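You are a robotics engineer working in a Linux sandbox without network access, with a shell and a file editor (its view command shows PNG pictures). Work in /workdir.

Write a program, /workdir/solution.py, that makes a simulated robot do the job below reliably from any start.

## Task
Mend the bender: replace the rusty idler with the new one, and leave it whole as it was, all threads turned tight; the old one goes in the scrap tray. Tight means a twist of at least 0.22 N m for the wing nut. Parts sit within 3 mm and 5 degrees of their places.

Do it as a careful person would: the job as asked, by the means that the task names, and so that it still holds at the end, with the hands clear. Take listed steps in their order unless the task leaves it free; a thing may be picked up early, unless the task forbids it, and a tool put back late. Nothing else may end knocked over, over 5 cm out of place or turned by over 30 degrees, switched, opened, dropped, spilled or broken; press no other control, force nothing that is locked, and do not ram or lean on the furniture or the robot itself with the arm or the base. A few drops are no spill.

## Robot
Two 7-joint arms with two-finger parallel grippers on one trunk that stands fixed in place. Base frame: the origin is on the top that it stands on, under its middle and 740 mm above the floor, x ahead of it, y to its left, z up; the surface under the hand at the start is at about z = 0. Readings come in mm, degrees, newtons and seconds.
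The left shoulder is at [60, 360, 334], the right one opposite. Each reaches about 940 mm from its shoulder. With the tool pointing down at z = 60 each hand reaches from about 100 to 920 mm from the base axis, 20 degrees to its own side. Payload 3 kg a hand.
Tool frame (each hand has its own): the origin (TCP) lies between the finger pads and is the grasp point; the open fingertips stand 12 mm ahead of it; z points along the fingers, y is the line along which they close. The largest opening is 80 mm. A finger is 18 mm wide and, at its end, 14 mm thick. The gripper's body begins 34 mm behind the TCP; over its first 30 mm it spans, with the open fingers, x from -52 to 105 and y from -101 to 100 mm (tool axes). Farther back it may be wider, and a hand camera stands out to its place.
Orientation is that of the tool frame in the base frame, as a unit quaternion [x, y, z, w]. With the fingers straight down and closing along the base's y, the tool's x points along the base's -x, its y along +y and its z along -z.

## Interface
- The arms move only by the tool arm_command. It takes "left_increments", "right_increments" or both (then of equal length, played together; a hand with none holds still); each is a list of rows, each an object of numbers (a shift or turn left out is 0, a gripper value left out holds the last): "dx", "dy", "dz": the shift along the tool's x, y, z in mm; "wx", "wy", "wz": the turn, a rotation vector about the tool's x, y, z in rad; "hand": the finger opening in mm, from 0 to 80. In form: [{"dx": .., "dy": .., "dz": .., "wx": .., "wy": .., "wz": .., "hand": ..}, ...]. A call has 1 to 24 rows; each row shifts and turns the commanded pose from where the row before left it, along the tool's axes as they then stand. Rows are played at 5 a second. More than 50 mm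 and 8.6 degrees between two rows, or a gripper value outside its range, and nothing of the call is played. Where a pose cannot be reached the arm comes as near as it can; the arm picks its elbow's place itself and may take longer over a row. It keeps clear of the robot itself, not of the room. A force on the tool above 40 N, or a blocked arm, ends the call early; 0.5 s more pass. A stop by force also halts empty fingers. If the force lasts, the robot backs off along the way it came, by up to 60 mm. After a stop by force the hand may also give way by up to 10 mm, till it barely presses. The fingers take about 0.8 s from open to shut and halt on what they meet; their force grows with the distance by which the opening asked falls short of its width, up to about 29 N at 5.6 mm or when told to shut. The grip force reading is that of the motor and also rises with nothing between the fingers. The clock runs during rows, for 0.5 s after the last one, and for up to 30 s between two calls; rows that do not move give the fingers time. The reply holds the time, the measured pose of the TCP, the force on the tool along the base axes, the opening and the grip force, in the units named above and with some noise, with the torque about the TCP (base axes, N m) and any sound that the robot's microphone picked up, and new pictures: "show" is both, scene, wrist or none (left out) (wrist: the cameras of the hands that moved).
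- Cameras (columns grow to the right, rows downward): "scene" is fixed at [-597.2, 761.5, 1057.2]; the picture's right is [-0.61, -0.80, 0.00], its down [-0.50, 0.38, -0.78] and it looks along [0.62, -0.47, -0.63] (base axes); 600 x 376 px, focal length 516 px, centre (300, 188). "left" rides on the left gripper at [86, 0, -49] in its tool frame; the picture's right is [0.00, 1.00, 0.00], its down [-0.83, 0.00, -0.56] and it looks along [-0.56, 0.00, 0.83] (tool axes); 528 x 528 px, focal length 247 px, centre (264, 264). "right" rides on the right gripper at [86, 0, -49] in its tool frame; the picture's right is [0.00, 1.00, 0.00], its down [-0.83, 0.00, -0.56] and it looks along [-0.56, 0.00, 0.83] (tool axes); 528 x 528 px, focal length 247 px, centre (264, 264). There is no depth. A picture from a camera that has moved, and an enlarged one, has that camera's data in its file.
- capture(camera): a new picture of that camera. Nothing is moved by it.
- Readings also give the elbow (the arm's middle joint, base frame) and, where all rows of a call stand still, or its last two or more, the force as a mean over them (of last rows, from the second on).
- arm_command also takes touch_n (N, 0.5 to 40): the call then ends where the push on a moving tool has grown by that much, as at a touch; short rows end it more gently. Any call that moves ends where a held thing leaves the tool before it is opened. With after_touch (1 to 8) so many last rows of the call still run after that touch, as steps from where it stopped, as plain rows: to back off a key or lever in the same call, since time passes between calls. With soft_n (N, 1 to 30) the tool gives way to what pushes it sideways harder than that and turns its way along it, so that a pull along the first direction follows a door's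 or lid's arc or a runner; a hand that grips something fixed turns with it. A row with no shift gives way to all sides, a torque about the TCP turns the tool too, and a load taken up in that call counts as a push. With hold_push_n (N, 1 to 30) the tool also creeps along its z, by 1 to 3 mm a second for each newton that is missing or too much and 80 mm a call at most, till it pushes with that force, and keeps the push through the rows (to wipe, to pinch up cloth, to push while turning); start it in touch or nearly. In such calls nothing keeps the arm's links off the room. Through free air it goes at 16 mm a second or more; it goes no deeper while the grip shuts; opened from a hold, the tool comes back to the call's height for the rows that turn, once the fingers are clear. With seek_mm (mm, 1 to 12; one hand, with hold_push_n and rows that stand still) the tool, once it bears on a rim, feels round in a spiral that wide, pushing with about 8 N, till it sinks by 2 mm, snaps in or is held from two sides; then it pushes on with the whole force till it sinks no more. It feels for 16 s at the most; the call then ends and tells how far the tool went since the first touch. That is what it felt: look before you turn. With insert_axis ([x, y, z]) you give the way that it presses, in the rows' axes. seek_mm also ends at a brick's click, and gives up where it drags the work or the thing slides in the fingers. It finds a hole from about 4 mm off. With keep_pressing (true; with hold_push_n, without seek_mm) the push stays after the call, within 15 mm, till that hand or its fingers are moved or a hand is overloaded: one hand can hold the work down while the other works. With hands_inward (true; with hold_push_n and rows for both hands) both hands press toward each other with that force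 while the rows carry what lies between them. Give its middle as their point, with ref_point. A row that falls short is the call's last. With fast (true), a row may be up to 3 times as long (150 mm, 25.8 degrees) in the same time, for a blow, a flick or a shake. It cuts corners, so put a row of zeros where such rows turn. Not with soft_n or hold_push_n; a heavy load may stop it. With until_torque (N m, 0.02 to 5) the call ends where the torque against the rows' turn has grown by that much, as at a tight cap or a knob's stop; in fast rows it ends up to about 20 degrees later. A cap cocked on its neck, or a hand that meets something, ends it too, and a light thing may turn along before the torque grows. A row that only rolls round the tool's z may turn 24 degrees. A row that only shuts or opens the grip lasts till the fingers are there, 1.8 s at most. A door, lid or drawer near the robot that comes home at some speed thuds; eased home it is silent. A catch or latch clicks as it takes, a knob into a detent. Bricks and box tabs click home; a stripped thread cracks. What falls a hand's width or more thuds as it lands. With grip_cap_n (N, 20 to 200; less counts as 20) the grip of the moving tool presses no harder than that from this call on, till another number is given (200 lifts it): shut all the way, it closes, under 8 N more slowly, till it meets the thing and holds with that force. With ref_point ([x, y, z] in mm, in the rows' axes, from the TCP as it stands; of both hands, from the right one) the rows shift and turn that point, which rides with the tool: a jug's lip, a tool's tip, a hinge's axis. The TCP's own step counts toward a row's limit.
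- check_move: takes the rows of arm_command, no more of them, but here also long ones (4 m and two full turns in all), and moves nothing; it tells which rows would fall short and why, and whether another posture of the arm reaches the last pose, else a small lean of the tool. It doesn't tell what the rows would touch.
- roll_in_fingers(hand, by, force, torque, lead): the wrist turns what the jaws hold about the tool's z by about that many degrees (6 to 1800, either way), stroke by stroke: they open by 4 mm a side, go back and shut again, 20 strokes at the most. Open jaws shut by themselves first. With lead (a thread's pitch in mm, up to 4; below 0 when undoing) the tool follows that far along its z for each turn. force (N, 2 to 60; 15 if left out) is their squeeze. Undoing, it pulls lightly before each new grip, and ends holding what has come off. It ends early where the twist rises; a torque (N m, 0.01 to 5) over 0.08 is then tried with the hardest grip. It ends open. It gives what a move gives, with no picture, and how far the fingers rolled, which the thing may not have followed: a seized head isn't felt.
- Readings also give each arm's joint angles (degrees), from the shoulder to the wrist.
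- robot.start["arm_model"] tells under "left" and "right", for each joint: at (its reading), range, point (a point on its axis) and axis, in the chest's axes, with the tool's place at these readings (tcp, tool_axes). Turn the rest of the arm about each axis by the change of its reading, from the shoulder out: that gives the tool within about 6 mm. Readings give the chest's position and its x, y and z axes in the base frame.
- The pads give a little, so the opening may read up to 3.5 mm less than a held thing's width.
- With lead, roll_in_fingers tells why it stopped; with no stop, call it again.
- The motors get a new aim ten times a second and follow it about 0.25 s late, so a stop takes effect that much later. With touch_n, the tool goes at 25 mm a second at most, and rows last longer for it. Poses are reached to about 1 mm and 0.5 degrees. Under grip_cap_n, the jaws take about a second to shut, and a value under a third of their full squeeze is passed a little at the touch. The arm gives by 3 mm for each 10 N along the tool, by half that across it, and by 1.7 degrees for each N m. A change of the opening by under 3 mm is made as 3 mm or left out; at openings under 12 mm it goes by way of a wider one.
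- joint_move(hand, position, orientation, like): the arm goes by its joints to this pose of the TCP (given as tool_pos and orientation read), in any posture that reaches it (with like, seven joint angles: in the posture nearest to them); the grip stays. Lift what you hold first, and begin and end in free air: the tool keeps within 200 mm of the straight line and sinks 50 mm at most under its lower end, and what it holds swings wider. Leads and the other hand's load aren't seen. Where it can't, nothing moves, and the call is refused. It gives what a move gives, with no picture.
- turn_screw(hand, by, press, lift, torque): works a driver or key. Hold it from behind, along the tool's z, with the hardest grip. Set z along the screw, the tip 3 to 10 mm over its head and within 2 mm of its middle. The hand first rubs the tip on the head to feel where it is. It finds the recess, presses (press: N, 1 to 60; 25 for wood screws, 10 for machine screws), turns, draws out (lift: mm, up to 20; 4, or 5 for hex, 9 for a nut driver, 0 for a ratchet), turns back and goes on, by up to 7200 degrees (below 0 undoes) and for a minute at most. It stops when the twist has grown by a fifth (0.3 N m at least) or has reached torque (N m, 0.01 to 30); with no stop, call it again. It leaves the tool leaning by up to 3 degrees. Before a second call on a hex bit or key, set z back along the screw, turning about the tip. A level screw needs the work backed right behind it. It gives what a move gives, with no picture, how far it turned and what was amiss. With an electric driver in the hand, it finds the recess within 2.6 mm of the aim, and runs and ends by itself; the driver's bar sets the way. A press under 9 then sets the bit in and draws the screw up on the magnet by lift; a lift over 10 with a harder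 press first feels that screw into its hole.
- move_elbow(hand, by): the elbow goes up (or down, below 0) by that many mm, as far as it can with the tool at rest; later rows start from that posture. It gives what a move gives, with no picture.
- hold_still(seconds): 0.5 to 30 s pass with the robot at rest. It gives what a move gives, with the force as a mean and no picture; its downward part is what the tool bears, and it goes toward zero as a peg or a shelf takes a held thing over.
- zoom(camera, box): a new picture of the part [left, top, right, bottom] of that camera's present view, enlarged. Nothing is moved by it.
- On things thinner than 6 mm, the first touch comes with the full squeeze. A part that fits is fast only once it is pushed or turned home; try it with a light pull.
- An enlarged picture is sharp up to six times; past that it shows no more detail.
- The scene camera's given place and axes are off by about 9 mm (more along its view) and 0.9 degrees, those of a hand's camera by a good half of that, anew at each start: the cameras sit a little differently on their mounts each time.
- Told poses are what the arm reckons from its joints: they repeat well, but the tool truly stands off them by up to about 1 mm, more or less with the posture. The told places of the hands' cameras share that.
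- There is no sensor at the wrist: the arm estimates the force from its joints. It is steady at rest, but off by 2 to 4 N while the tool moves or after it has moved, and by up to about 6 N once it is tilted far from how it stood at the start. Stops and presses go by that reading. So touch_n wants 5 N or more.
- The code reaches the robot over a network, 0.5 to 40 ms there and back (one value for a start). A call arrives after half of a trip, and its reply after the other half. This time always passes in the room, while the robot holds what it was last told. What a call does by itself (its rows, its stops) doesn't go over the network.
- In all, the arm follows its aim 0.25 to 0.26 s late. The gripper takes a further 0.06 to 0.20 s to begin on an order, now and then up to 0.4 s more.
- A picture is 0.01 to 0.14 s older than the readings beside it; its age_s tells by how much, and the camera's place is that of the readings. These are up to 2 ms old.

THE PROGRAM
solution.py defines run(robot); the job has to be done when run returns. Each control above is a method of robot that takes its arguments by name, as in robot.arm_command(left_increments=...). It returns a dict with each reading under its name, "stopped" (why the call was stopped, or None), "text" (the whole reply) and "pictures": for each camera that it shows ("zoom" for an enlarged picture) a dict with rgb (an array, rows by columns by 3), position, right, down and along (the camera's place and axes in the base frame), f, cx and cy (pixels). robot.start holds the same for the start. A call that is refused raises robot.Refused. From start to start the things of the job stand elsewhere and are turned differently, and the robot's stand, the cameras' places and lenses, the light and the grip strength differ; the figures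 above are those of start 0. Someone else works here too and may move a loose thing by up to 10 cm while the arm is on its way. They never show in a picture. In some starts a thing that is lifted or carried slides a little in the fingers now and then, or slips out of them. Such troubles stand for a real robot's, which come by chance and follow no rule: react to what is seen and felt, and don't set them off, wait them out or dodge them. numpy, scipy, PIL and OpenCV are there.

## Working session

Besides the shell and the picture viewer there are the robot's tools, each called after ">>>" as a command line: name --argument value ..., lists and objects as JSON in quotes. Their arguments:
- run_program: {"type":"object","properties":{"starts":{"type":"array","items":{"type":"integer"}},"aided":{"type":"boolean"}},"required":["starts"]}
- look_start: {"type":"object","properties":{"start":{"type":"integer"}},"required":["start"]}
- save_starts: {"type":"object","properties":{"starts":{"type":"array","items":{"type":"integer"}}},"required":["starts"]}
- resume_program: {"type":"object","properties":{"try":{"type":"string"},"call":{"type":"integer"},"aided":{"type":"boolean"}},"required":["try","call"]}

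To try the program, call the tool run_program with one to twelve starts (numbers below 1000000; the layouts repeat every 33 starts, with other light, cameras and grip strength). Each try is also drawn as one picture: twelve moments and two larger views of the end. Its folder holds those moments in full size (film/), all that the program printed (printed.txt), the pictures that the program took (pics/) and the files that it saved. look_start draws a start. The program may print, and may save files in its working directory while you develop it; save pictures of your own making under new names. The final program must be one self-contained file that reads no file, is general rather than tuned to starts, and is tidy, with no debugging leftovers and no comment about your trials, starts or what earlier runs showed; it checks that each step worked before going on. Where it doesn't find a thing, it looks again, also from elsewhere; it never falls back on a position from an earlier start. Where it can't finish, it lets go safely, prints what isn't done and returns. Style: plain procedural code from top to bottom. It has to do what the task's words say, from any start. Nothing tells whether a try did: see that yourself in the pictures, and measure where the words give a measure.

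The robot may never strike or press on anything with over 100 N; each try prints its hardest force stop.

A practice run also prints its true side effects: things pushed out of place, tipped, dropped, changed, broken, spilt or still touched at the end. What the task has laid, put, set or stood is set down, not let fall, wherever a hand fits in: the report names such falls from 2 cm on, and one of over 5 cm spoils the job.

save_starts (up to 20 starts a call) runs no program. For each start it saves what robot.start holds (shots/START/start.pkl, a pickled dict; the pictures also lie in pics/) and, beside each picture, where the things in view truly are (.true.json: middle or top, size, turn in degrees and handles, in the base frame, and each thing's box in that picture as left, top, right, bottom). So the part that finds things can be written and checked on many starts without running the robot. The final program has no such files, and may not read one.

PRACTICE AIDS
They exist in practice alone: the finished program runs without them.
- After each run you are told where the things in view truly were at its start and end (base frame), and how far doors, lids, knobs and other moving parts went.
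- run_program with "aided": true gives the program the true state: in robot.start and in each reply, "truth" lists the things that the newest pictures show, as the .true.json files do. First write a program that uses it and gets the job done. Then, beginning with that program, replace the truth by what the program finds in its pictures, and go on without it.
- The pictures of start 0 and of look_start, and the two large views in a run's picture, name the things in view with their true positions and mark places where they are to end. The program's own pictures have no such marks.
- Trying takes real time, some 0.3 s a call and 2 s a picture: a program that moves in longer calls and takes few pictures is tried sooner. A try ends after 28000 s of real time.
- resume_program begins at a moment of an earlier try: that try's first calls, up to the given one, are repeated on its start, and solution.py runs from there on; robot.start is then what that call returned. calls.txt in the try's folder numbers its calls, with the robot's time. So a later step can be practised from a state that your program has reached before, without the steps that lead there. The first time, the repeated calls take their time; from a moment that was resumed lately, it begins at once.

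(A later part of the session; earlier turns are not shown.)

```bash
cd /workdir && cat src/40_handle.py
```

```text
# ---------------------------------------------------------------- choosing grips and spots

def on_bender(x, y, z, yaw=0):
    bender = places["bender"]
    return np.r_[bender[:2] + turned([x, y], bender[3]), z, bender[3] + yaw]


def bearing(hand, spot):
    """Direction of a spot from a hand's shoulder."""
    return np.degrees(np.arctan2(*(spot[:2] - SHOULDERS[hand])[::-1]))


def easy_yaw(hand, spot):
    """The yaw at which the last joint stands in the middle of its range."""
    return bearing(hand, spot) + (45 if hand == "right" else -45)


def arm_span(hand, pose):
    """Distance from the shoulder to the wrist."""
    return np.linalg.norm(pose[:3] - 217 * tool_axes(pose)[:, 2] - np.r_[SHOULDERS[hand], 334])


def pose_at(name, place, yaw, tilt, back=0):
    """The pose that holds a part at a place, `back` mm off its axis; a crank on the bench lies askew."""
    kind = kind_of(name)
    askew = kind == "crank" and place[2] < 5
    pose = np.r_[place[:2], place[2] + HOLDS[kind]["height"] + 1.5 * askew, yaw, tilt + CRANK_LEAN * askew]
    return shifted(pose, *turned([back * np.sign(tilt), 0], yaw))


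def poses_at(hand, name, place, heights, tilt, turn, back=0):
    """Poses that hold a part at a place and clear all else, the easiest first.

    turn is the hand's yaw against the part's own, or None where any will do.
    """
    middle = easy_yaw(hand, place)
    if turn is None:
        yaws = middle + np.arange(-150, 151, 10)
    else:
        period = 180 if kind_of(name) == "nut" else 360
        yaws = middle + wrap(place[3] + turn - middle, period) + period * np.array([-1, 0, 1])
    points = hand_points(HOLDS[kind_of(name)]["opening"])
    rated = []
    for yaw in yaws[np.abs(yaws - middle) <= 150]:
        pose = pose_at(name, place, yaw, tilt, back)
        failed = any(np.all(np.abs(pose - other) < [20, 20, 20, 25, 5]) for other in state["failed poses"])
        way_out = [pose, *backed_off(pose, HOLDS[kind_of(name)]["lift"])]
        if not failed and 300 < arm_span(hand, pose) < 815 and clearance(heights[0], points, way_out) > 0:
            roomy = [clearance(wider, points, [pose]) > 0 for wider in heights[1:]]
            rated.append((abs(yaw - middle) - 60 * sum(roomy), pose))
    return [pose for _, pose in sorted(rated, key=lambda pair: pair[0])]


def height_maps(name):
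    return [height_map(without=[name], margin=margin) for margin in (2, 6, 14)]


def in_reach(hand, name, pose):
    raised, hover = backed_off(pose, HOLDS[kind_of(name)]["lift"])
    return any(reaches(hand, [*way, raised, pose]) for way in crossings(here(hand), hover, *load_and_hand()))


def free_spots(name):
    """Places on the bare bench for a part, the handiest for the right arm first."""
    heights = height_map(without=[name], margin=28)
    heights[~state["bare bench"]] = 1
    cramped = height_map(without=[name], margin=116) > 50
    yaws = {"plate": (0, 90, 180, 270), "crank": (0, 45, 90, -45)}.get(kind_of(name), (0,))
    rated = []
    for yaw in yaws:
        origin = np.array([0, 0, 0, yaw], float)
        upright = np.zeros(5)
        footprint = load_points(name, origin, upright) @ tool_axes(upright).T
        footprint = np.vstack([footprint, footprint / 2])
        for x in range(150, 481, 15):
            for y in range(-450, 451, 15):
                spot = origin + [x, y, 0, 0]
                reach = np.linalg.norm(spot[:2] - SHOULDERS["right"])
                if 305 < reach < 720 and height_at(heights, spot[:3] + footprint).max() == 0:
                    crowding = sum(max(130 - np.linalg.norm(spot[:2] - place[:2]), 0)
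                                   for other, place in places.items() if other != name and place[2] < 5)
                    rated.append((np.linalg.norm(spot[:2] - on_bender(130, -150, 0)[:2])
                                  + 2 * max(340 - reach, 0) + crowding + 150 * height_at(cramped, spot), spot))
    return [spot for _, spot in sorted(rated, key=lambda pair: pair[0])]


def put_poses(hand, name, targets, heights, tilt, turn, back=0):
    """Pairs of a target and a pose for it; on the bench a round part or a nut may face any way."""
    for target in targets:
        any_way = kind_of(name) == "nut"
        for pose in poses_at(hand, name, target, heights, tilt, None if any_way else turn, back)[:2]:
            yield (np.r_[target[:3], pose[3] - turn] if any_way else target), pose


def choose_grip(name, targets, grips):
    """The first of the grips (hand, tilt, back) that serves both where the part is and at one of the targets."""
    heights = height_maps(name)
    for hand, tilt, back in grips:
        for turn in HOLDS[kind_of(name)]["turns"]:
            sources = poses_at(hand, name, places[name], heights, tilt, turn, back)
            goals = list(islice(put_poses(hand, name, targets, heights, tilt, turn, back), 4)) if sources else []
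            if targets and not goals:
                continue
            for pose in sources[:4]:
                if in_reach(hand, name, pose):
                    if not targets or any(in_reach(hand, name, goal) for _, goal in goals):
                        return dict(name=name, hand=hand, tilt=tilt, back=back, turn=turn, pose=pose)
                    break
    return None


# ---------------------------------------------------------------- taking and putting

def descend(hand, pose, force=8, mm=3):
    """Go gently down to a pose; returns how far above it the hand came to bear on something."""
    for _ in range(3):
        if not guarded(hand, pose, mm=mm, touch_n=force):
            break
        lowest = here(hand)[2]
        guarded(hand, shifted(here(hand), z=-1.5), mm=1)
        if here(hand)[2] > lowest - 0.7:
            break
    return here(hand)[2] - pose[2]


def guarded(hand, *way, **options):
    """A move with a part in the fingers: the part has to be there afterwards."""
    stopped = move(hand, *way, **options)
    check_held()
    return stopped


def check_held():
    grip = state["held"]
    if grip and abs(reading(grip["hand"], "width") - HOLDS[kind_of(grip["name"])]["width"]) > 3:
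        state["held"] = None
        places[grip["name"]] = np.r_[here(grip["hand"])[:2], 0, places[grip["name"]][3]]
        raise Setback(f"the {grip['name']} slipped out of the fingers")


def approach(hand, pose, lift):
    """Go to the spot from which a pose is reached; a pose that gives trouble on the way is not tried again."""
    raised, hover = backed_off(pose, lift)
    state["failed poses"].append(pose)
    arrived = travel(hand, hover, then=[raised, pose])
    state["failed poses"].pop()
    return arrived


def reach_down(hand, pose, lift):
    state["failed poses"].append(pose)
    follow(hand, [shifted(pose, z=lift)])
    if move(hand, shifted(pose, z=10), touch_n=12) or move(hand, pose, touch_n=12):
        raise Setback("the fingers met something on the way down")
    follow(hand, [pose])
    state["failed poses"].pop()


def take(grip):
    """Close the fingers on a part, after a last look at it if it lies loose."""
    name, hand, pose = grip["name"], grip["hand"], grip["pose"]
    hold = HOLDS[kind_of(name)]
    if not approach(hand, pose, hold["lift"]):
        raise Setback(f"no way leads to the {name}")
    spread(hand, hold["opening"])
    if places[name][2] < 5:
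        change = look_again(hand, name)
        if np.abs(change).max() > 8:
            raise Setback(f"the {name} is not where it was")
        pose = shifted(pose, change[0], change[1], 0, 0 if grip["turn"] is None else change[3])
    reach_down(hand, pose, hold["lift"])
    if abs(shut(hand) - hold["width"]) > 2:
        raise Setback(f"the fingers did not close on the {name}")
    state["held"] = dict(grip, load=load_points(name, places[name], pose))
    state["parked"].discard(name)
    rep(hand, 'took ' + name)


def lift_out():
    grip = state["held"]
    hand = grip["hand"]
    raised, hover = backed_off(here(hand), HOLDS[kind_of(grip["name"])]["lift"])
    if guarded(hand, shifted(here(hand), z=14), mm=2) or guarded(hand, raised, mm=8):
        raise Setback(f"the {grip['name']} does not come free")
    rep(hand, ' lifted')
    follow(hand, [hover])


def carry_to(goals):
    """Carry the held part to just above the first of the (place, pose) pairs that a way leads to."""
    grip = state["held"]
    untwist()
    for place, pose in islice(goals, 12):
        lift = HOLDS[kind_of(grip["name"])]["lift"]
        if approach(grip["hand"], pose, lift):
            follow(grip["hand"], [shifted(pose, z=lift)])
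            return place, pose
    raise Setback(f"no way leads to a place for the {grip['name']}")


def goals_for(targets):
    grip = state["held"]
    return put_poses(grip["hand"], grip["name"], targets, height_maps(grip["name"]),
                     grip["tilt"], grip["turn"], grip["back"])


def let_go(place):
    grip = state["held"]
    hand, hold = grip["hand"], HOLDS[kind_of(grip["name"])]
    places[grip["name"]], state["held"] = place, None
    play(hand, [{"hand": hold["opening"]}])
    follow(hand, backed_off(here(hand), hold["lift"]))


def set_down(targets):
    """Stand the held part on the bench or in the tray."""
    hand, name = state["held"]["hand"], state["held"]["name"]
    place, pose = carry_to(goals_for(targets))
    guarded(hand, shifted(pose, z=12), touch_n=12)
    gap = descend(hand, shifted(pose, z=-5), force=6, mm=1.5) - 5
    rep(hand, 'set %s gap %.1f' % (name, gap))
    if gap > 10:
        raise Setback(f"something lies under the {name}")
    state["parked"].add(name)
    let_go(np.r_[place[:2] + here(hand)[:2] - pose[:2], place[2:]])


def seek(hand, push=10, radius=4):
    """Feel round for the pin under the held part."""
    down = tool_frame(hand)[1].T @ [0, 0, -1]
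    play(hand, [{}] * 4, hold_push_n=push, seek_mm=radius, insert_axis=down.tolist())
    rep(hand, ' seek')
    check_held()


def slide_on(seat):
    """Lower the held part over its pins to its seat; where it hangs, feel for them and wiggle it."""
    hand, name = state["held"]["hand"], state["held"]["name"]
    _, pose = carry_to(goals_for([seat]))
    for attempt in range(6):
        gap = descend(hand, np.r_[here(hand)[:2] if attempt else pose[:2], pose[2] - 4, here(hand)[3:]]) - 4
        rep(hand, 'slide %s gap %.1f' % (name, gap))
        if gap < 4 or (kind_of(name) == "cap" and gap < 8):
            return
        if attempt % 2 == 0 and kind_of(name) in ("plate", "crank"):
            swing = 3 if kind_of(name) == "plate" else 12
            start = here(hand)
            for yaw in np.array([0.3, -0.3, 0.6, -0.6, 1, -1, 0]) * swing:
                guarded(hand, np.r_[here(hand)[:3], start[3] + yaw, start[4]], degrees=swing / 3)
                if here(hand)[2] < start[2] - 1.2:
                    break
            rep(hand, ' wiggled')
        else:
            seek(hand)
    raise Setback(f"the {name} does not go onto its seat")


# ---------------------------------------------------------------- the wing nuts

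def clear_yaws(name, seat):
    """Stretches of yaw (tilt, low, high) in which the hand clears everything at a nut, the best first.

    A tilted hand may have its camera turned away from the shoulder; the wrist manages that best wound clockwise.
    """
    heights, points = height_map(without=[name], margin=2), hand_points(HOLDS["nut"]["opening"])
    stretches = []
    for tilt, least, most in ((0, -140, 140), (16, -140, 140), (32, -250, 110)):
        yaws = easy_yaw("right", seat) + np.arange(least, most + 1, 2)
        poses = [pose_at(name, seat, yaw, tilt) for yaw in yaws]
        clear = [clearance(heights, points, [pose]) > 0 and arm_span("right", pose) > 315 for pose in poses]
        edges = np.flatnonzero(np.diff(np.r_[0, clear, 0])).reshape(-1, 2)
        spans = [yaws[first:last] for first, last in edges if last - first > 25]
        found = [(tilt, max(span[0], span.mean() - 84), min(span[-1], span.mean() + 84)) for span in spans]
        stretches += sorted(found, key=lambda stretch: stretch[1] - stretch[2])
    return stretches


def narrow_swing(name, yaw):
    """Give up an end of the hand's swing at a nut if the hand has just fallen short of it."""
    swing, short = state["swing"][name], yaw - here("right")[3]
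    if abs(short) > 3:
        swing[2 if short > 0 else 1] -= np.sign(short) * min(abs(short) + 2, swing[2] - swing[1] - 46)


def stroke_to(name, yaw, **options):
    """Turn the held nut to a yaw of the hand, following its thread."""
    start, nut, swing = here("right"), places[name], state["swing"][name]
    rise = (yaw - start[3]) / 360 * THREAD_PITCH
    stopped = move("right", np.r_[start[:2], start[2] + rise, yaw, swing[0]], **options)
    reached = here("right")[3]
    nut += [0, 0, (reached - start[3]) / 360 * THREAD_PITCH, reached - start[3]]
    if not stopped:
        narrow_swing(name, yaw)
    rep('right', 'stroke %.0f %.1f' % (reached - start[3], nut[2]))
    return stopped


def next_hold(wings, start, end):
    """The yaw nearest to `start` at which the fingers can take the hub between the wings, or the wing tips."""
    for yaw in np.linspace(start, end, int(abs(end - start)) + 1)[:-10]:
        if not 20 < abs(wrap(wings - yaw, 180)) < 80:
            return yaw
    return start


def grasp_nut(name, start, end):
    """Swing the open hand back for a stroke from yaw `start` to `end`, and shut it. True if it has the hub.

    The width tells how the wings stand: pads that shut beside the hub push them to within 21 degrees.
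    """
    nut, tilt = places[name], state["swing"][name][0]
    pose = pose_at(name, nut, next_hold(nut[3], start, end), tilt)
    if move("right", pose, degrees=12 if tilt else 20, fast=True):
        raise Setback(f"the hand met something at the {name}")
    narrow_swing(name, pose[3])
    pose[3] = here("right")[3]
    if np.abs(here("right") - pose).max() > 1:
        move("right", pose)
    width = shut("right")
    if width < 12:
        raise Setback(f"the {name} is not between the fingers")
    slant = wrap(nut[3] - here("right")[3], 180)
    expected = (0, 21) if width < 18 else (70, 90) if width > 35 else (21, 70)
    nut[3] += np.copysign(np.clip(abs(slant), *expected), slant) - slant
    rep('right', '  grasp %.0f' % slant)
    return width < 18


def comes_off():
    """Pull lightly at the held nut: a free one follows, one on its thread does not."""
    start = here("right")
    move("right", shifted(start, z=4), mm=2)
    rose = here("right")[2] - start[2]
    rep('right', '  pull %.1f' % rose)
    if rose < 2.2:
        move("right", shifted(here("right"), z=-4), mm=2)
    return rose >= 2.2


def reach_nut(name, seat):
    """Bring the open hand down round a nut on its stud, leaning as little as leaves it room to swing."""
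    hold = HOLDS["nut"]
    untwist()
    for tilt, low, high in clear_yaws(name, seat):
        pose = pose_at(name, places[name], (low + high) / 2, tilt)
        if approach("right", pose, hold["lift"]):
            state["swing"][name] = [tilt, low, high]
            log('range', state["swing"][name])
            spread("right", hold["opening"])
            reach_down("right", pose, hold["lift"])
            return
    raise Setback(f"the hand has no room to turn the {name}")


def unscrew(name, seat):
    """Undo a wing nut stroke by stroke, until it is free in the fingers."""
    reach_nut(name, seat)
    swing, nut = state["swing"][name], places[name]
    for _ in range(90):
        by_hub = grasp_nut(name, swing[1], swing[2])
        stroke_to(name, swing[2])
        if by_hub and nut[2] > seat[2] + 6 and comes_off():
            yaw = here("right")[3]
            state["held"] = dict(name=name, hand="right", tilt=swing[0], back=0, turn=wrap(yaw - nut[3], 180),
                                 load=load_points(name, nut, pose_at(name, nut, yaw, swing[0])))
            return
        spread("right", HOLDS["nut"]["opening"])
        if nut[2] > seat[2] + 11:
            break
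    raise Setback(f"the {name} does not come off")


def start_thread(name, seat):
    """Set the held nut on its stud and turn it until the thread has caught it."""
    tilt, low, high = state["swing"][name]
    tip = seat + [0, 0, 8, 0]
    turn = state["held"]["turn"]
    _, pose = carry_to(iter([(tip, pose_at(name, tip, high - 2, tilt))]))
    for attempt in range(4):
        gap = descend("right", np.r_[here("right")[:2] if attempt else pose[:2], pose[2] - 4, pose[3:]], force=6, mm=1.5) - 4
        rep('right', 'nut on gap %.1f' % gap)
        if attempt:
            seek("right", push=8, radius=3)
        start = here("right")
        guarded("right", np.r_[start[:2], start[2] - 0.5, max(low, start[3] - 120), tilt])
        rep('right', ' turned')
        guarded("right", shifted(here("right"), z=1.5))
        if not comes_off():
            stroke = here("right")[3] - start[3]
            places[name] = np.r_[seat[:2], tip[2] - 0.5 + stroke / 360 * THREAD_PITCH, here("right")[3] - turn]
            state["held"] = None
            return
        guarded("right", np.r_[here("right")[:2], pose[2] + 6, pose[3:]])
    raise Setback(f"the {name} does not catch its thread")


def tighten(name, seat):
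    """Run a nut down its thread and twist it home; the twist is read as the drop in torque on letting go."""
    swing, nut, hold = state["swing"][name], places[name], HOLDS["nut"]
    wanted = 0.4
    for _ in range(90):
        spread("right", hold["opening"])
        by_hub = grasp_nut(name, swing[2], swing[1])
        if nut[2] > seat[2] + 1.6:
            stroke_to(name, swing[1])
            continue
        if stroke_to(name, swing[1], degrees=4, until_torque=0.4 if by_hub else 0.25):
            stroke_to(name, max(here("right")[3] - (8 if by_hub else 3), swing[1]), degrees=2)
        nut[2] = max(nut[2], seat[2])
        loaded = reading("right", "torque")[2]
        play("right", [{"hand": hold["opening"]}])
        twist = loaded - reading("right", "torque")[2]
        log('   twist %.2f' % twist, by_hub)
        if twist > wanted:
            follow("right", backed_off(here("right"), hold["lift"]))
            return
        if twist > 0.12:
            wanted = max(wanted - 0.04, 0.28)
            nut[3] = here("right")[3] + 25 if by_hub else nut[3]
    raise Setback(f"the {name} does not come tight")
```

```bash
cd /workdir && cat src/50_run.py src/dev.py src/aided.py t_aid.py res.sh mk.sh sumlog.sh
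```

```text
# ---------------------------------------------------------------- the job

RIGHT_GRIPS = [("right", tilt, 0) for tilt in (0, 20, -20, 32, -30)]
AWKWARD_GRIPS = RIGHT_GRIPS + [("right", -30, 7), ("right", 40, 0), ("right", 40, 7), ("right", -35, 7),
                               ("left", 0, 0), ("left", 32, 0), ("left", 48, 0)]


def pick_up(name, targets, grips=RIGHT_GRIPS):
    untwist()
    grip = choose_grip(name, targets, grips)
    if not grip:
        raise Setback(f"no grip reaches the {name}")
    log('grip', grip)
    take(grip)
    lift_out()


def park(name):
    places.pop(f"room for the {name}", None)
    if name not in state["parked"]:
        spots = free_spots(name)
        pick_up(name, spots)
        set_down(spots)


def park_nut(name, seat):
    if places[name][2] < 5:
        park(name)
    else:
        unscrew(name, seat)
        lift_out()
        set_down(free_spots(name))


def pick_up_idler(name, targets):
    """Take an idler so that it can go to one of the targets, by way of a free spot if no one grip will do."""
    untwist()
    if not choose_grip(name, targets, RIGHT_GRIPS if name in state["parked"] else RIGHT_GRIPS[:3]):
        spots = free_spots(name)
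        if name == "new idler":
            stand_aside(places[name])
        pick_up(name, spots, AWKWARD_GRIPS)
        set_down(spots)
        if name == "new idler":
            stand_aside(places["bender"] + [0, 92, 0, 0])
    pick_up(name, targets)


def scrap(name):
    tray = places["tray"]
    targets = [np.r_[tray[:2] + turned([x, y], tray[3]), 4, 0] for x in (0, 15, 26) for y in (0, 20, 40, -20)]
    pick_up_idler(name, targets)
    set_down(targets)


def fit(name, seat):
    if kind_of(name) == "idler":
        pick_up_idler(name, [seat])
    else:
        pick_up(name, [seat])
    slide_on(seat)
    if name == "cap":
        for _ in range(8):
            guarded("right", shifted(here("right"), z=-2), mm=1)
            rep('right', ' press')
            if reading("right", "wrist_force")[2] > 28:
                break
    let_go(seat.copy())


def fit_nut(name, seat):
    if places[name][2] < 5:
        pick_up(name, [], [("right", state["swing"][name][0], 0)])
        start_thread(name, seat)
    else:
        reach_nut(name, seat)
    tighten(name, seat)


def job_steps():
    side = state["rusty side"]
    seats = {"cap": on_bender(16, 0, 92), "crank": on_bender(16, 0, 67), "plate": on_bender(16, 0, 47),
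             "near nut": on_bender(0, -92, 53, 90), "far nut": on_bender(0, 92, 53, 90),
             "rusty idler": on_bender(-14, 42 * side, 16), "good idler": on_bender(-14, -42 * side, 16)}
    for name, seat in seats.items():
        places.setdefault(name, seat.copy())
    if places["plate"][2] > 5 and not state["parked"]:
        places["room for the plate"] = free_spots("plate")[0]
    return [(park, "cap"), (park, "crank"), (park_nut, "near nut", seats["near nut"]),
            (park_nut, "far nut", seats["far nut"]), (park, "plate"), (scrap, "rusty idler"),
            (fit, "new idler", seats["rusty idler"]), (fit, "plate", seats["plate"]),
            (fit_nut, "far nut", seats["far nut"]), (fit_nut, "near nut", seats["near nut"]),
            (fit, "crank", seats["crank"]), (fit, "cap", seats["cap"])]


def free_hands():
    """After a setback: stand a held part on the bench, open the fingers and back away."""
    grip = state["held"]
    if grip and not grip.get("stuck"):
        try:
            if here(grip["hand"])[2] < 150:
                lift_out()
            set_down(free_spots(grip["name"]))
        except Setback as setback:
            log('SETBACK again', setback)
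    state["held"] = None
    for hand in SHOULDERS:
        if here(hand)[2] < 150:
            spread(hand, max(reading(hand, "width") + 12, 52) if reading(hand, "width") < 60 else 72)
            move(hand, *backed_off(here(hand), 30), touch_n=20)
# ---- dev
np.set_printoptions(precision=1,suppress=True,linewidth=200)
import json
def log(*a):
    with open('log.txt','a') as f: print(*a,file=f)
def rep(hand,tag=''):
    r=state['reply']
    extra=[l[:110] for l in r['text'].split('\n') if not l.startswith(('time','left','right','chest','head pan','stopped','stops so far'))]
    log(tag,'%.0f'%r['time'],here(hand),'F',*r[hand+'_wrist_force'],'Tz',r[hand+'_torque'][2],'w',r[hand+'_width'],[round(v) for v in r[hand+'_joint angles']] if state.get('q') else '','STOP '+str(r['stopped'])[8:80] if r['stopped'] else '',extra or '')
def begin(robot,yl=0,yr=0):
    state.update(robot=robot,reply=robot.start,yaw={'left':yl,'right':yr})
    here('left');here('right')
def cap(hand,tag=''):
    r=state['robot'].capture(camera=hand)
    with open('truth.jsonl','a') as f: f.write(json.dumps(dict(tag=tag,time=state['reply']['time'],truth=r.get('truth'),tcp=state['reply'][hand+'_tool_pos'],quat=state['reply'][hand+'_orientation']))+'\n')
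    return r
class Counted:
    def __init__(s,r,n=0): s.r=r;s.n=n;s.start=r.start;s.Refused=r.Refused
    def __getattr__(s,k):
        f=getattr(s.r,k)
        def g(**kw):
            s.n+=1;return f(**kw)
        return g
def dump(i):
    import pickle
    d=dict(i=i,call=state['robot'].n,places=places,state={k:v for k,v in state.items() if k not in('robot',)})
    d['state']['reply']={k:v for k,v in state['reply'].items() if k not in('pictures','truth')}
    d['model']={k:state['robot'].start[k] for k in('arm_model','chest position')}
    pickle.dump(d,open('state_%02d.pkl'%i,'wb'))
def restore(robot,blob):
    import pickle,base64,zlib
    d=pickle.loads(zlib.decompress(base64.b64decode(blob)))
    state.update(d['state']);places.update(d['places']);state['robot']=Counted(robot,d['call'])
    robot.start.update(d['model'])
    return d['i']
# ---- aided stand-ins
def true_place(t):
    c=np.array(t['centre'],float);yaw=t['yaw'];z=t['foot_top_z'][0]
    if t['name']=='top plate': return np.r_[c[:2]+turned([14,0],yaw+90),z,yaw+90]
    if t['name']=='crank': return np.r_[c[:2]-turned([40.5 if z<5 else 39,0],yaw),z,yaw]
    if t['name'] in('scrap tray',): return np.r_[c[:2],0,yaw+90]
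    if t['name']=='leaflet': return np.r_[c[:2],0,yaw+90]
    return np.r_[c[:2],z,yaw]
TN={'cap':'shaft cap','crank':'crank','plate':'top plate','near nut':'wing nut','far nut':'wing nut','new idler':'idler','rusty idler':'rusty idler'}
def look_again(hand,name):
    r=cap(hand,name)
    if kind_of(name)!='plate':
        p=r['pictures'][hand];d=places[name][:3]+[0,0,15]-p['position']
        if name=='crank': d=d+np.r_[turned([35,0],places[name][3]),10]
        u,v=[p[c]+p['f']*(d@p[a])/(d@p['along']) for c,a in(('cx','right'),('cy','down'))];h=130 if name=='crank' else 66
        u,v=np.clip([u,v],h,528-h)
        state['robot'].zoom(camera=hand,box=[int(u-h),int(v-h),int(u+h),int(v+h)])
    ts=[t for t in r['truth'] if t['name']==TN[name] and t['foot_top_z'][0]<10]
    if not ts: raise Setback('not seen '+name)
    t=min(ts,key=lambda t:np.linalg.norm(true_place(t)[:2]-places[name][:2]))
    p=true_place(t);ch=p-places[name];ch[2]=0
    ch[3]=0 if HOLDS[kind_of(name)]['turns']==(None,) else wrap(ch[3],180 if kind_of(name)=='nut' else 360)
    log('look',name,places[name],p,'tilt',t['tilt'],ch)
    if np.abs(ch[:2]).max()<2 and abs(ch[3])<3 and name in state['parked']: return np.zeros(4)
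    places[name]=places[name]+ch
    return ch
def survey():
    for h in ('left','right'):
        p=here(h);follow(h,[np.r_[p[:2],400,p[3:]]])
    state['bench end']=750
    stand_aside(np.array([120,240.]))
    follow('right',[np.array([330,-120,400,0,25.])]);T=cap('right','V1')['truth']
    follow('right',[np.array([330,230,400,0,25.])]);T+=cap('right','V2')['truth']
    T+=state['robot'].start['truth'];T=[t for t in T if 'centre' in t]
    get=lambda n:[true_place(t) for t in T if t['name']==n]
    p=get('top plate')[0];places['bender']=np.r_[p[:2]-[16,0],0,0]
    for d,z,yaw,tilt in (((40,0),200,0,20),((0,0),190,90,10),((-10,0),200,180,20)):
        follow('right',[np.r_[places['bender'][:2]+d,z,yaw,tilt]]);T+=[t for t in cap('right','K')['truth'] if 'centre' in t]
    places['tray']=get('scrap tray')[0];places['leaflet']=get('leaflet')[0]
    for i,d in enumerate(((320,-300),(340,-460))): places['%d hoop'%i]=on_bender(*d,0)
    state['bench end']=places['bender'][0]+460
    places['new idler']=[p for p in get('idler') if p[2]<5][0]
    bare=np.zeros(MAP_SIZE,bool);bare[:int((places['bender'][0]+400-MAP_ORIGIN[0])/2),:]=True
    state['bare bench']=bare
    state['rusty side']=-1
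import time as _t
def run(robot):
    try: run0(robot)
    except Exception as e:
        import traceback;log(traceback.format_exc());print('CRASH',repr(e)[:100])
def run0(robot):
    if BLOB: first=restore(robot,BLOB)
    else:
        first=0;begin(Counted(robot));state.update(held=None,swing={},parked=set(),q=1);state['failed poses']=[]
        survey()
    for i,(step,*args) in enumerate(job_steps()):
        if i<first: continue
        if i>=LAST: break
        dump(i);t0=_t.process_time()
        for k in range(4):
            try:
                step(*args);break
            except Setback as e:
                log('SETBACK',e);rep('right');print(step.__name__,args[0],str(e)[:100])
                if k==3: return
                free_hands()
                if 'slipped' in str(e):
                    follow('right',[np.r_[here('right')[:2],200,here('right')[3:]]])
                    T=[t for t in cap('right','lost')['truth'] if t['name']==TN[args[0]]];log('LOST',[(t.get('centre'),t.get('yaw'),t.get('tilt'),t.get('foot_top_z')) for t in T])
                    t=min(T,key=lambda t:np.linalg.norm(true_place(t)[:2]-places[args[0]][:2]));places[args[0]]=true_place(t)
        log('== done',i,step.__name__,args[0],'cpu %.1f'%(_t.process_time()-t0),'t',state['reply']['time'])
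    dump(i+1 if i<LAST else i);print('all done')
#!/bin/bash
# usage: res.sh harness [run step] [last]   -> builds solution.py, prints call to resume at
cd /workdir; python3 - "$@" <<'PY'
import sys,pickle,base64,zlib
h=sys.argv[1];blob=None;last=int(sys.argv[4]) if len(sys.argv)>4 else 99
if len(sys.argv)>3 and sys.argv[2]!='-':
    b=open('runs/%s/state_%02d.pkl'%(sys.argv[2],int(sys.argv[3])),'rb').read();print('resume',sys.argv[2],'call',pickle.loads(b)['call']);blob=base64.b64encode(zlib.compress(b)).decode()
open('t.py','w').write('BLOB=%r\nLAST=%d\n'%(blob,last)+open(h).read())
PY
./mk.sh
#!/bin/bash
cd /workdir; cat src/[0-9]*.py src/dev.py ${AID-src/aided.py} t.py > solution.py; python3 -c "import ast;ast.parse(open('solution.py').read())"
#!/bin/bash
# usage: sumlog.sh 'run glob' [pattern]
for d in /workdir/runs/$1; do echo "#### $d"; grep -E "${2:-==|SETB|range|STOP|posture|untwist|set |slide|wiggle|seek|look|nut on|Trace}" $d/log.txt | sed 's/np.float64//g; s/  */ /g' | cut -c1-${W:-170}; done
```

```bash
cd /workdir && ./res.sh t_aid.py -
```

```text
(no output)
```

>>> run_program --starts '[0,2,17,1,16,30,23,15]' --aided true

```text
start 0: the program ran to its end; ended at 827 s after 585 calls; force stops 0; side effects: none; picture: runs/035_start0/film.png
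truly, at the start (base frame, mm): idler middle [106.0, 192.0, 31.0], turned -90.0 degrees; idler middle [232.0, 94.0, 15.0], turned -100.0 degrees; top plate middle [122.0, 150.0, 57.0], turned -90.0 degrees; crank middle [175.0, 150.0, 100.0], turned 0.0 degrees; wing nut middle [120.0, 242.0, 65.0], turned -90.0 degrees; wing nut middle [120.0, 58.0, 65.0], turned -90.0 degrees; shaft cap middle [137.0, 150.0, 102.0], turned -90.0 degrees; rusty idler middle [106.0, 108.0, 31.0], turned -90.0 degrees; scrap tray top [160.0, -170.0, 4.0], turned -90.0 degrees; rolled hoop middle [460.0, -310.0, 10.0], turned -90.0 degrees; rolled hoop middle [440.0, -150.0, 10.0], turned -90.0 degrees; leaflet middle [429.0, 367.0, 133.0], turned -84.0 degrees; scrap tray middle [160.0, -170.0, 15.0], turned -90.0 degrees
truly, at the end (base frame, mm): idler middle [106.0, 192.0, 31.0], turned -90.0 degrees; idler middle [106.0, 108.0, 31.0], turned -134.0 degrees; drive roller middle [136.0, 150.0, 59.0], turned -90.0 degrees; top plate middle [122.0, 149.0, 57.0], turned -91.0 degrees; crank middle [341.0, 45.0, 30.0], turned 0.0 degrees; wing nut middle [330.0, -165.0, 12.0], turned -143.0 degrees; shaft cap middle [315.0, -105.0, 10.0], turned -127.0 degrees; rusty idler middle [161.0, -170.0, 19.0], turned 48.0 degrees; scrap tray top [160.0, -170.0, 4.0], turned -90.0 degrees; scrap tray middle [160.0, -170.0, 15.0], turned -90.0 degrees; leaflet middle [429.0, 367.0, 133.0], turned -84.0 degrees
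fit_nut far nut no grip reaches the far nut
fit_nut far nut no grip reaches the far nut
fit_nut far nut no grip reaches the far nut
fit_nut far nut no grip reaches the far nut

start 2: the program ran to its end; ended at 560 s after 352 calls; force stops 0; side effects: none; picture: runs/035_start2/film.png
truly, at the start (base frame, mm): idler middle [156.0, 142.0, 31.0], turned -90.0 degrees; idler middle [218.0, 300.0, 15.0], turned -11.0 degrees; top plate middle [172.0, 100.0, 57.0], turned -90.0 degrees; crank middle [225.0, 100.0, 100.0], turned 0.0 degrees; wing nut middle [170.0, 192.0, 65.0], turned -90.0 degrees; wing nut middle [170.0, 8.0, 65.0], turned -90.0 degrees; shaft cap middle [187.0, 100.0, 102.0], turned -90.0 degrees; rusty idler middle [156.0, 58.0, 31.0], turned -90.0 degrees; scrap tray top [210.0, -220.0, 4.0], turned -90.0 degrees; leaflet middle [389.0, 169.0, 133.0], turned -90.0 degrees; rolled hoop middle [490.0, -200.0, 10.0], turned -90.0 degrees
truly, at the end (base frame, mm): idler middle [156.0, 142.0, 31.0], turned -90.0 degrees; idler middle [218.0, 300.0, 15.0], turned -11.0 degrees; drive roller middle [186.0, 100.0, 59.0], turned -90.0 degrees; top plate middle [361.0, -239.0, 10.0], turned -90.0 degrees; crank middle [420.0, -436.0, 30.0], turned -45.0 degrees; wing nut middle [360.0, -450.0, 12.0], turned -131.0 degrees; wing nut middle [179.0, -60.0, 12.0], turned -73.0 degrees; shaft cap middle [254.0, -60.0, 10.0], turned 162.0 degrees; rusty idler middle [210.0, -220.0, 19.0], turned 66.0 degrees; scrap tray top [210.0, -220.0, 4.0], turned -90.0 degrees; scrap tray middle [210.0, -220.0, 15.0], turned -90.0 degrees; rolled hoop middle [490.0, -200.0, 10.0], turned -90.0 degrees; rolled hoop middle [510.0,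 -360.0, 10.0], turned -90.0 degrees; leaflet middle [389.0, 169.0, 133.0], turned -90.0 degrees
fit new idler no grip reaches the new idler
fit new idler no grip reaches the new idler
fit new idler no grip reaches the new idler
fit new idler no grip reaches the new idler

start 17: the program ran to its end; ended at 1142 s after 696 calls; force stops 0; side effects: none; picture: runs/035_start17/film.png
truly, at the start (base frame, mm): idler middle [156.0, 42.0, 31.0], turned -90.0 degrees; idler middle [102.0, 223.0, 15.0], turned -9.0 degrees; top plate middle [172.0, 0.0, 57.0], turned -90.0 degrees; crank middle [225.0, 0.0, 100.0], turned 0.0 degrees; shaft cap middle [187.0, 0.0, 102.0], turned -90.0 degrees; rusty idler middle [156.0, -42.0, 31.0], turned -90.0 degrees; scrap tray top [210.0, -320.0, 4.0], turned -90.0 degrees; leaflet middle [458.0, 242.0, 133.0], turned -105.0 degrees; rolled hoop middle [490.0, -300.0, 10.0], turned -90.0 degrees; rolled hoop middle [510.0, -460.0, 10.0], turned -90.0 degrees
truly, at the end (base frame, mm): idler middle [156.0, 42.0, 31.0], turned -90.0 degrees; idler middle [156.0, -42.0, 31.0], turned -44.0 degrees; drive roller middle [187.0, 0.0, 59.0], turned -90.0 degrees; top plate middle [172.0, 0.0, 57.0], turned -90.0 degrees; crank middle [226.0, 0.0, 100.0], turned 0.0 degrees; wing nut middle [170.0, 92.0, 65.0], turned 20.0 degrees; wing nut middle [170.0, -92.0, 65.0], turned -46.0 degrees; shaft cap middle [188.0, 0.0, 102.0], turned -130.0 degrees; rusty idler middle [225.0, -320.0, 19.0], turned 101.0 degrees; scrap tray top [210.0, -320.0, 4.0], turned -90.0 degrees; scrap tray middle [210.0, -320.0, 15.0], turned -90.0 degrees; leaflet middle [458.0, 242.0, 133.0], turned -105.0 degrees
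fit new idler the new idler slipped out of the fingers
all done

start 1: the program ran to its end; ended at 1617 s after 1098 calls; force stops 0; side effects: none; picture: runs/035_start1/film.png
truly, at the start (base frame, mm): idler middle [106.0, 192.0, 31.0], turned -90.0 degrees; idler middle [177.0, 328.0, 15.0], turned -70.0 degrees; top plate middle [122.0, 150.0, 57.0], turned -90.0 degrees; crank middle [175.0, 150.0, 100.0], turned 0.0 degrees; wing nut middle [120.0, 242.0, 65.0], turned -90.0 degrees; wing nut middle [120.0, 58.0, 65.0], turned -90.0 degrees; shaft cap middle [137.0, 150.0, 102.0], turned -90.0 degrees; rusty idler middle [106.0, 108.0, 31.0], turned -90.0 degrees; rolled hoop middle [460.0, -310.0, 10.0], turned -90.0 degrees; leaflet middle [441.0, 410.0, 133.0], turned -87.0 degrees; rolled hoop middle [440.0, -150.0, 10.0], turned -90.0 degrees; scrap tray middle [160.0, -170.0, 15.0], turned -90.0 degrees
truly, at the end (base frame, mm): idler middle [106.0, 192.0, 31.0], turned -90.0 degrees; idler middle [106.0, 108.0, 31.0], turned 122.0 degrees; drive roller middle [137.0, 150.0, 59.0], turned -90.0 degrees; top plate middle [122.0, 150.0, 57.0], turned -90.0 degrees; crank middle [176.0, 150.0, 100.0], turned 0.0 degrees; wing nut middle [120.0, 242.0, 65.0], turned 141.0 degrees; wing nut middle [120.0, 58.0, 65.0], turned 33.0 degrees; shaft cap middle [138.0, 150.0, 102.0], turned -90.0 degrees; scrap tray middle [160.0, -170.0, 15.0], turned -90.0 degrees; leaflet middle [441.0, 410.0, 133.0], turned -87.0 degrees
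fit_nut far nut the far nut is not where it was
all done

start 16: the program ran to its end; ended at 771 s after 654 calls; force stops 0; side effects: none; picture: runs/035_start16/film.png
truly, at the start (base frame, mm): idler middle [106.0, 192.0, 31.0], turned -90.0 degrees; top plate middle [122.0, 150.0, 57.0], turned -90.0 degrees; crank middle [175.0, 150.0, 100.0], turned 0.0 degrees; wing nut middle [120.0, 242.0, 65.0], turned -90.0 degrees; wing nut middle [120.0, 58.0, 65.0], turned -90.0 degrees; shaft cap middle [137.0, 150.0, 102.0], turned -90.0 degrees; rusty idler middle [106.0, 108.0, 31.0], turned -90.0 degrees; scrap tray top [160.0, -170.0, 4.0], turned -90.0 degrees; rolled hoop middle [460.0, -310.0, 10.0], turned -90.0 degrees; rolled hoop middle [440.0, -150.0, 10.0], turned -90.0 degrees; leaflet middle [385.0, 409.0, 133.0], turned -85.0 degrees; scrap tray middle [160.0, -170.0, 15.0], turned -90.0 degrees
truly, at the end (base frame, mm): idler middle [106.0, 192.0, 31.0], turned -90.0 degrees; drive roller middle [136.0, 150.0, 59.0], turned -90.0 degrees; top plate middle [195.0, -31.0, 10.0], turned -180.0 degrees; crank middle [315.0, -135.0, 30.0], turned -46.0 degrees; wing nut middle [420.0, -30.0, 12.0], turned 112.0 degrees; wing nut middle [404.0, 30.0, 12.0], turned -97.0 degrees; shaft cap middle [284.0, 45.0, 10.0], turned -111.0 degrees; rusty idler middle [160.0, -170.0, 19.0], turned 48.0 degrees; scrap tray top [160.0, -170.0, 4.0], turned -90.0 degrees; scrap tray middle [160.0, -170.0, 15.0], turned -90.0 degrees; rolled hoop middle [440.0, -150.0, 10.0], turned -90.0 degrees; rolled hoop middle [460.0, -310.0, 10.0], turned -90.0 degrees
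fit new idler no grip reaches the new idler
fit new idler no grip reaches the new idler
fit new idler no grip reaches the new idler
fit new idler no grip reaches the new idler

start 30: the program ran to its end; ended at 570 s after 353 calls; force stops 0; side effects: none; picture: runs/035_start30/film.png
truly, at the start (base frame, mm): idler middle [156.0, 142.0, 31.0], turned -90.0 degrees; idler middle [71.0, 230.0, 15.0], turned 171.0 degrees; top plate middle [172.0, 100.0, 57.0], turned -90.0 degrees; crank middle [225.0, 100.0, 100.0], turned 0.0 degrees; wing nut middle [170.0, 192.0, 65.0], turned -90.0 degrees; wing nut middle [170.0, 8.0, 65.0], turned -90.0 degrees; shaft cap middle [187.0, 100.0, 102.0], turned -90.0 degrees; rusty idler middle [156.0, 58.0, 31.0], turned -90.0 degrees; scrap tray top [210.0, -220.0, 4.0], turned -90.0 degrees; leaflet middle [448.0, 388.0, 133.0], turned -73.0 degrees; rolled hoop middle [490.0, -200.0, 10.0], turned -90.0 degrees; rolled hoop middle [510.0, -360.0, 10.0], turned -90.0 degrees; scrap tray middle [210.0, -220.0, 15.0], turned -90.0 degrees
truly, at the end (base frame, mm): idler middle [156.0, 142.0, 31.0], turned -90.0 degrees; idler middle [71.0, 230.0, 15.0], turned 171.0 degrees; drive roller middle [186.0, 100.0, 59.0], turned -90.0 degrees; top plate middle [315.0, 14.0, 10.0], turned -90.0 degrees; crank middle [462.0, 30.0, 30.0], turned -1.0 degrees; wing nut middle [240.0, -60.0, 12.0], turned -63.0 degrees; shaft cap middle [404.0, -90.0, 10.0], turned -177.0 degrees; rusty idler middle [208.0, -222.0, 19.0], turned 71.0 degrees; scrap tray top [210.0, -220.0, 4.0], turned -90.0 degrees; leaflet middle [448.0, 388.0, 133.0], turned -73.0 degrees
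fit new idler the right hand did not get through: out of reach
fit new idler no grip reaches the new idler
fit new idler no grip reaches the new idler
fit new idler no grip reaches the new idler

start 23: the program ran to its end; ended at 1172 s after 732 calls; force stops 0; side effects: none; picture: runs/035_start23/film.png
truly, at the start (base frame, mm): idler middle [156.0, 42.0, 31.0], turned -90.0 degrees; idler middle [63.0, 205.0, 15.0], turned 94.0 degrees; top plate middle [172.0, 0.0, 57.0], turned -90.0 degrees; crank middle [225.0, 0.0, 100.0], turned 0.0 degrees; wing nut middle [170.0, 92.0, 65.0], turned -90.0 degrees; wing nut middle [170.0, -92.0, 65.0], turned -90.0 degrees; shaft cap middle [187.0, 0.0, 102.0], turned -90.0 degrees; rusty idler middle [156.0, -42.0, 31.0], turned -90.0 degrees; scrap tray top [210.0, -320.0, 4.0], turned -90.0 degrees; rolled hoop middle [490.0, -300.0, 10.0], turned -90.0 degrees; rolled hoop middle [510.0, -460.0, 10.0], turned -90.0 degrees; leaflet middle [459.0, 292.0, 133.0], turned -74.0 degrees; scrap tray middle [210.0, -320.0, 15.0], turned -90.0 degrees
truly, at the end (base frame, mm): idler middle [156.0, 42.0, 31.0], turned -90.0 degrees; idler middle [156.0, -42.0, 31.0], turned 58.0 degrees; drive roller middle [187.0, 0.0, 59.0], turned -90.0 degrees; top plate middle [172.0, 0.0, 57.0], turned -90.0 degrees; crank middle [226.0, 0.0, 100.0], turned 0.0 degrees; wing nut middle [170.0, 92.0, 65.0], turned -6.0 degrees; wing nut middle [170.0, -92.0, 65.0], turned -46.0 degrees; shaft cap middle [188.0, 0.0, 102.0], turned -129.0 degrees; leaflet middle [459.0, 292.0, 133.0], turned -74.0 degrees
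all done

start 15: the program ran to its end; ended at 763 s after 541 calls; force stops 0; side effects: none; picture: runs/035_start15/film.png
truly, at the start (base frame, mm): idler middle [106.0, 192.0, 31.0], turned -90.0 degrees; idler middle [166.0, 401.0, 15.0], turned -87.0 degrees; top plate middle [122.0, 150.0, 57.0], turned -90.0 degrees; crank middle [175.0, 150.0, 100.0], turned 0.0 degrees; wing nut middle [120.0, 242.0, 65.0], turned -90.0 degrees; wing nut middle [120.0, 58.0, 65.0], turned -90.0 degrees; shaft cap middle [137.0, 150.0, 102.0], turned -90.0 degrees; rusty idler middle [106.0, 108.0, 31.0], turned -90.0 degrees; scrap tray top [160.0, -170.0, 4.0], turned -90.0 degrees; rolled hoop middle [460.0, -310.0, 10.0], turned -90.0 degrees; rolled hoop middle [440.0, -150.0, 10.0], turned -90.0 degrees; leaflet middle [408.0, 394.0, 133.0], turned -81.0 degrees; scrap tray middle [160.0, -170.0, 15.0], turned -90.0 degrees
truly, at the end (base frame, mm): idler middle [106.0, 192.0, 31.0], turned -90.0 degrees; idler middle [166.0, 401.0, 15.0], turned -87.0 degrees; drive roller middle [136.0, 150.0, 59.0], turned -91.0 degrees; top plate middle [196.0, -30.0, 10.0], turned 180.0 degrees; crank middle [315.0, -135.0, 30.0], turned -46.0 degrees; wing nut middle [240.0, 120.0, 12.0], turned -45.0 degrees; wing nut middle [421.0, 1.0, 12.0], turned -101.0 degrees; shaft cap middle [286.0, 45.0, 10.0], turned -111.0 degrees; rusty idler middle [159.0, -170.0, 19.0], turned 48.0 degrees; scrap tray top [160.0, -170.0, 4.0], turned -90.0 degrees; scrap tray middle [160.0, -170.0, 15.0], turned -90.0 degrees; rolled hoop middle [440.0, -150.0, 10.0], turned -90.0 degrees; rolled hoop middle [460.0, -310.0, 10.0], turned -90.0 degrees
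fit new idler no grip reaches the new idler
fit new idler no grip reaches the new idler
fit new idler no grip reaches the new idler
fit new idler no grip reaches the new idler
```

```bash
cd /workdir; W=150 ./sumlog.sh '035_start17' 'SETB|LOST|slide|wiggle|seek|nut on|twist|press|==' | tail -50; W=150 ./sumlog.sh '035_start1' 'SETB|LOST|slide|wiggle|seek|nut on| twist|press|==|look far' | tail -70
```

```text
#### /workdir/runs/035_start17
== done 0 park cap cpu 0.6 t 50.8
== done 1 park crank cpu 0.7 t 77.6
== done 2 park_nut near nut cpu 1.0 t 298.3
== done 3 park_nut far nut cpu 0.8 t 470.3
== done 4 park plate cpu 0.6 t 500.1
untwist 530 [314.3 81. 364.2 105.2 -0.3] F -1.7 -1.7 -2.4 Tz 0.07 w 59.8 [-18, -28, 69, 121, 28, 72, -66] 
== done 5 scrap rusty idler cpu 1.3 t 569.0
SETBACK the new idler slipped out of the fingers
LOST [([156.0, 42.0, 31.0], -90.0, 0, [16.0, 46.0]), ([375.0, -134.0, 15.0], -60.0, 0, [0.0, 30.0])]
slide new idler gap -0.8 624 [156. -41.7 30.2 97.9 -0.2] F -2.7 0.5 -2.4 Tz -0.03 w 39.8 [86, 13, -6, 164, 28, 3, -45] 
== done 6 fit new idler cpu 1.1 t 626.3
slide plate gap 0.4 651 [186.5 -1. 64.4 89.9 -0.2] F -0.4 1.1 -4.0 Tz 0.02 w 26.9 [100, 10, -25, 158, 18, 13, -33] 
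== done 7 fit plate cpu 0.2 t 653.7
nut on gap -0.3 680 [169.6 92.1 72.7 203.3 0.3] F -4.1 2.1 4.3 Tz 0.02 w 15.6 [127, 24, -45, 142, 39, 26, -155] 
 twist 0.02 True
 twist -0.18 False
 twist 0.07 True
 twist 0.46 True
== done 8 fit_nut far nut cpu 0.5 t 846.8
nut on gap 0.4 869 [170.4 -92. 73.4 140.3 16.2] F 2.9 0.6 3.8 Tz 0.07 w 15.6 [109, -3, -42, 168, -44, 26, -31] 
 twist 0.03 False
 twist 0.02 True
 twist 0.03 False
 twist 0.02 True
 twist 0.07 False
 twist 0.55 True
== done 9 fit_nut near nut cpu 0.6 t 1086.7
slide crank gap 0.6 1112 [186.7 0.2 77.6 -0.1 -0.5] F -6.8 2.5 1.4 Tz 0.1 w 25.8 [24, 8, 42, 158, -21, 16, 86] 
== done 10 fit crank cpu 0.2 t 1115.0
slide cap gap 1.6 1134 [186.6 0.9 100.6 115.8 -0.1] F -5.2 -0.3 3.4 Tz -0.1 w 24.8 [38, 1, 33, 160, -2, 19, -44] 
 press 1135 [186.6 0.9 100.5 115.8 -0.2] F -6.1 0.1 7.9 Tz -0.05 w 24.8 [38, 1, 33, 160, -2, 19, -44] 
 press 1136 [186.5 1.4 100.4 115.9 -0.2] F -7.0 -1.6 14.2 Tz -0.01 w 24.8 [38, 1, 33, 159, -2, 19, -44] 
 press 1137 [186.1 1.4 99.2 115.9 -0.1] F -6.6 -1.9 16.2 Tz 0.09 w 24.8 [38, 2, 33, 159, -2, 19, -44] ['heard: snap']
 press 1138 [186.2 1.6 99.2 115.9 -0.2] F -8.3 -3.6 27.9 Tz 0.22 w 24.8 [37, 2, 33, 159, -2, 19, -44] 
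 press 1139 [186.4 1.6 99.2 115.9 -0.2] F -10.5 -4.0 34.5 Tz 0.18 w 24.8 [37, 2, 33, 159, -2, 19, -44] 
== done 11 fit cap cpu 0.2 t 1142.3
#### /workdir/runs/035_start1
== done 0 park cap cpu 0.6 t 47.3
== done 1 park crank cpu 0.7 t 75.4
== done 2 park_nut near nut cpu 1.2 t 353.6
== done 3 park_nut far nut cpu 1.2 t 681.7
== done 4 park plate cpu 0.6 t 709.9
== done 5 scrap rusty idler cpu 0.5 t 754.4
slide new idler gap 37.1 830 [106.1 108.1 68.1 99.5 0.1] F -4.1 -3.7 3.6 Tz 0.0 w 39.6 [74, 17, 9, 142, -7, 21, -10] 
 seek 834 [105.4 107.3 31.3 99.3 -1.3] F 1.1 -1.1 0.8 Tz 0.02 w 39.6 [72, 23, 9, 142, -20, 14, 1] STOP in row 4 (right hand): it sank and bears again,
slide new idler gap 0.0 837 [105.6 107.3 31. 99.3 -1.1] F -0.8 -2.0 4.8 Tz 0.01 w 39.6 [69, 24, 12, 142, -18, 15, -2] 
== done 6 fit new idler cpu 1.3 t 840.0
slide plate gap 0.1 870 [135.7 149.8 64.1 90.3 -0. ] F -4.0 -1.6 1.0 Tz 0.05 w 26.6 [66, 23, 14, 134, -13, 25, 0] 
== done 7 fit plate cpu 0.2 t 872.4
look far nut [269.9 120.9 0. 89.2] [271. 121. 0. 78.] tilt 0 [ 1.1 0.1 0. -11.2]
SETBACK the far nut is not where it was
look far nut [271. 121. 0. 78.] [271. 121. 0. 78.] tilt 0 [0. 0. 0. 0.]
nut on gap 1.2 914 [119.4 242.3 74.2 -30.6 32.5] F -2.0 -0.3 5.3 Tz 0.1 w 15.4 [42, 38, 39, 121, 25, 21, 80] 
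 twist 0.01 False
 twist 0.01 False
 twist 0.04 True
 twist 0.03 True
 twist 0.02 False
 twist -0.04 False
 twist 0.04 True
 twist -0.02 True
 twist 0.04 False
 twist 0.05 False
 twist 0.46 True
== done 8 fit_nut far nut cpu 1.0 t 1252.2
nut on gap 0.8 1280 [119.2 57.5 73.8 238.9 0.2] F -2.9 1.5 5.1 Tz 0.06 w 15.4 [36, 15, 41, 150, -30, 20, -135] 
 twist -0.01 False
 twist 0.02 True
 twist -0.02 True
 twist -0.01 False
 twist -0.01 True
 twist -0.02 True
 twist -0.02 False
 twist 0.53 True
== done 9 fit_nut near nut cpu 0.7 t 1529.7
slide crank gap 8.0 1560 [136.3 150.6 85. -0.3 0.2] F 0.3 0.0 2.0 Tz 0.04 w 25.9 [-45, -31, 130, 131, 44, 36, 52] 
 wiggled 1569 [136.2 150.4 83.8 -0.3 0.1] F 4.4 -1.5 1.0 Tz -0.08 w 25.9 [-46, -31, 131, 132, 43, 35, 52] 
slide crank gap 6.1 1571 [136.3 150.4 83.1 -0.3 0.2] F 1.6 0.7 4.3 Tz -0.07 w 25.9 [-46, -31, 131, 131, 43, 35, 52] 
 seek 1574 [137.4 150.5 76.8 -0.2 0.7] F -0.9 0.4 2.7 Tz -0.01 w 25.9 [-48, -32, 132, 130, 44, 36, 51] STOP in row 4 (right hand): it sank and bears a
slide crank gap -0.1 1576 [137.4 150.6 76.9 -0.2 0.7] F -1.5 -0.6 4.2 Tz -0.02 w 25.9 [-48, -32, 132, 131, 44, 35, 51] 
== done 10 fit crank cpu 0.3 t 1579.4
slide cap gap 0.9 1607 [135.4 150.5 99.9 126.3 0.3] F -1.1 0.2 4.3 Tz -0.04 w 24.7 [69, 18, 12, 134, -7, 29, -39] 
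 press 1608 [135.6 150.8 99.8 126.3 0.1] F -3.0 -0.6 9.2 Tz -0.07 w 24.7 [69, 18, 12, 134, -7, 29, -39] 
 press 1609 [135.3 150.9 99.7 126.3 -0.1] F -2.6 -0.9 13.8 Tz -0.11 w 24.7 [69, 18, 12, 134, -7, 29, -39] 
 press 1610 [135.4 151.4 99.7 126.3 -0.1] F -2.5 -2.4 17.9 Tz -0.1 w 24.7 [69, 18, 12, 134, -8, 29, -39] 
 press 1611 [135.1 151.5 98.6 126.3 -0.1] F -3.3 -4.4 20.2 Tz -0.05 w 24.5 [69, 18, 12, 134, -8, 29, -39] ['heard: snap']
 press 1612 [135.1 151.6 98.5 126.3 0.1] F -3.4 -5.8 25.1 Tz -0.05 w 24.5 [69, 18, 12, 134, -8, 28, -39] 
 press 1613 [135.2 151.8 98.5 126.3 0. ] F -5.1 -6.8 29.4 Tz -0.07 w 24.5 [69, 18, 12, 134, -7, 29, -39] 
== done 11 fit cap cpu 0.4 t 1616.9
```

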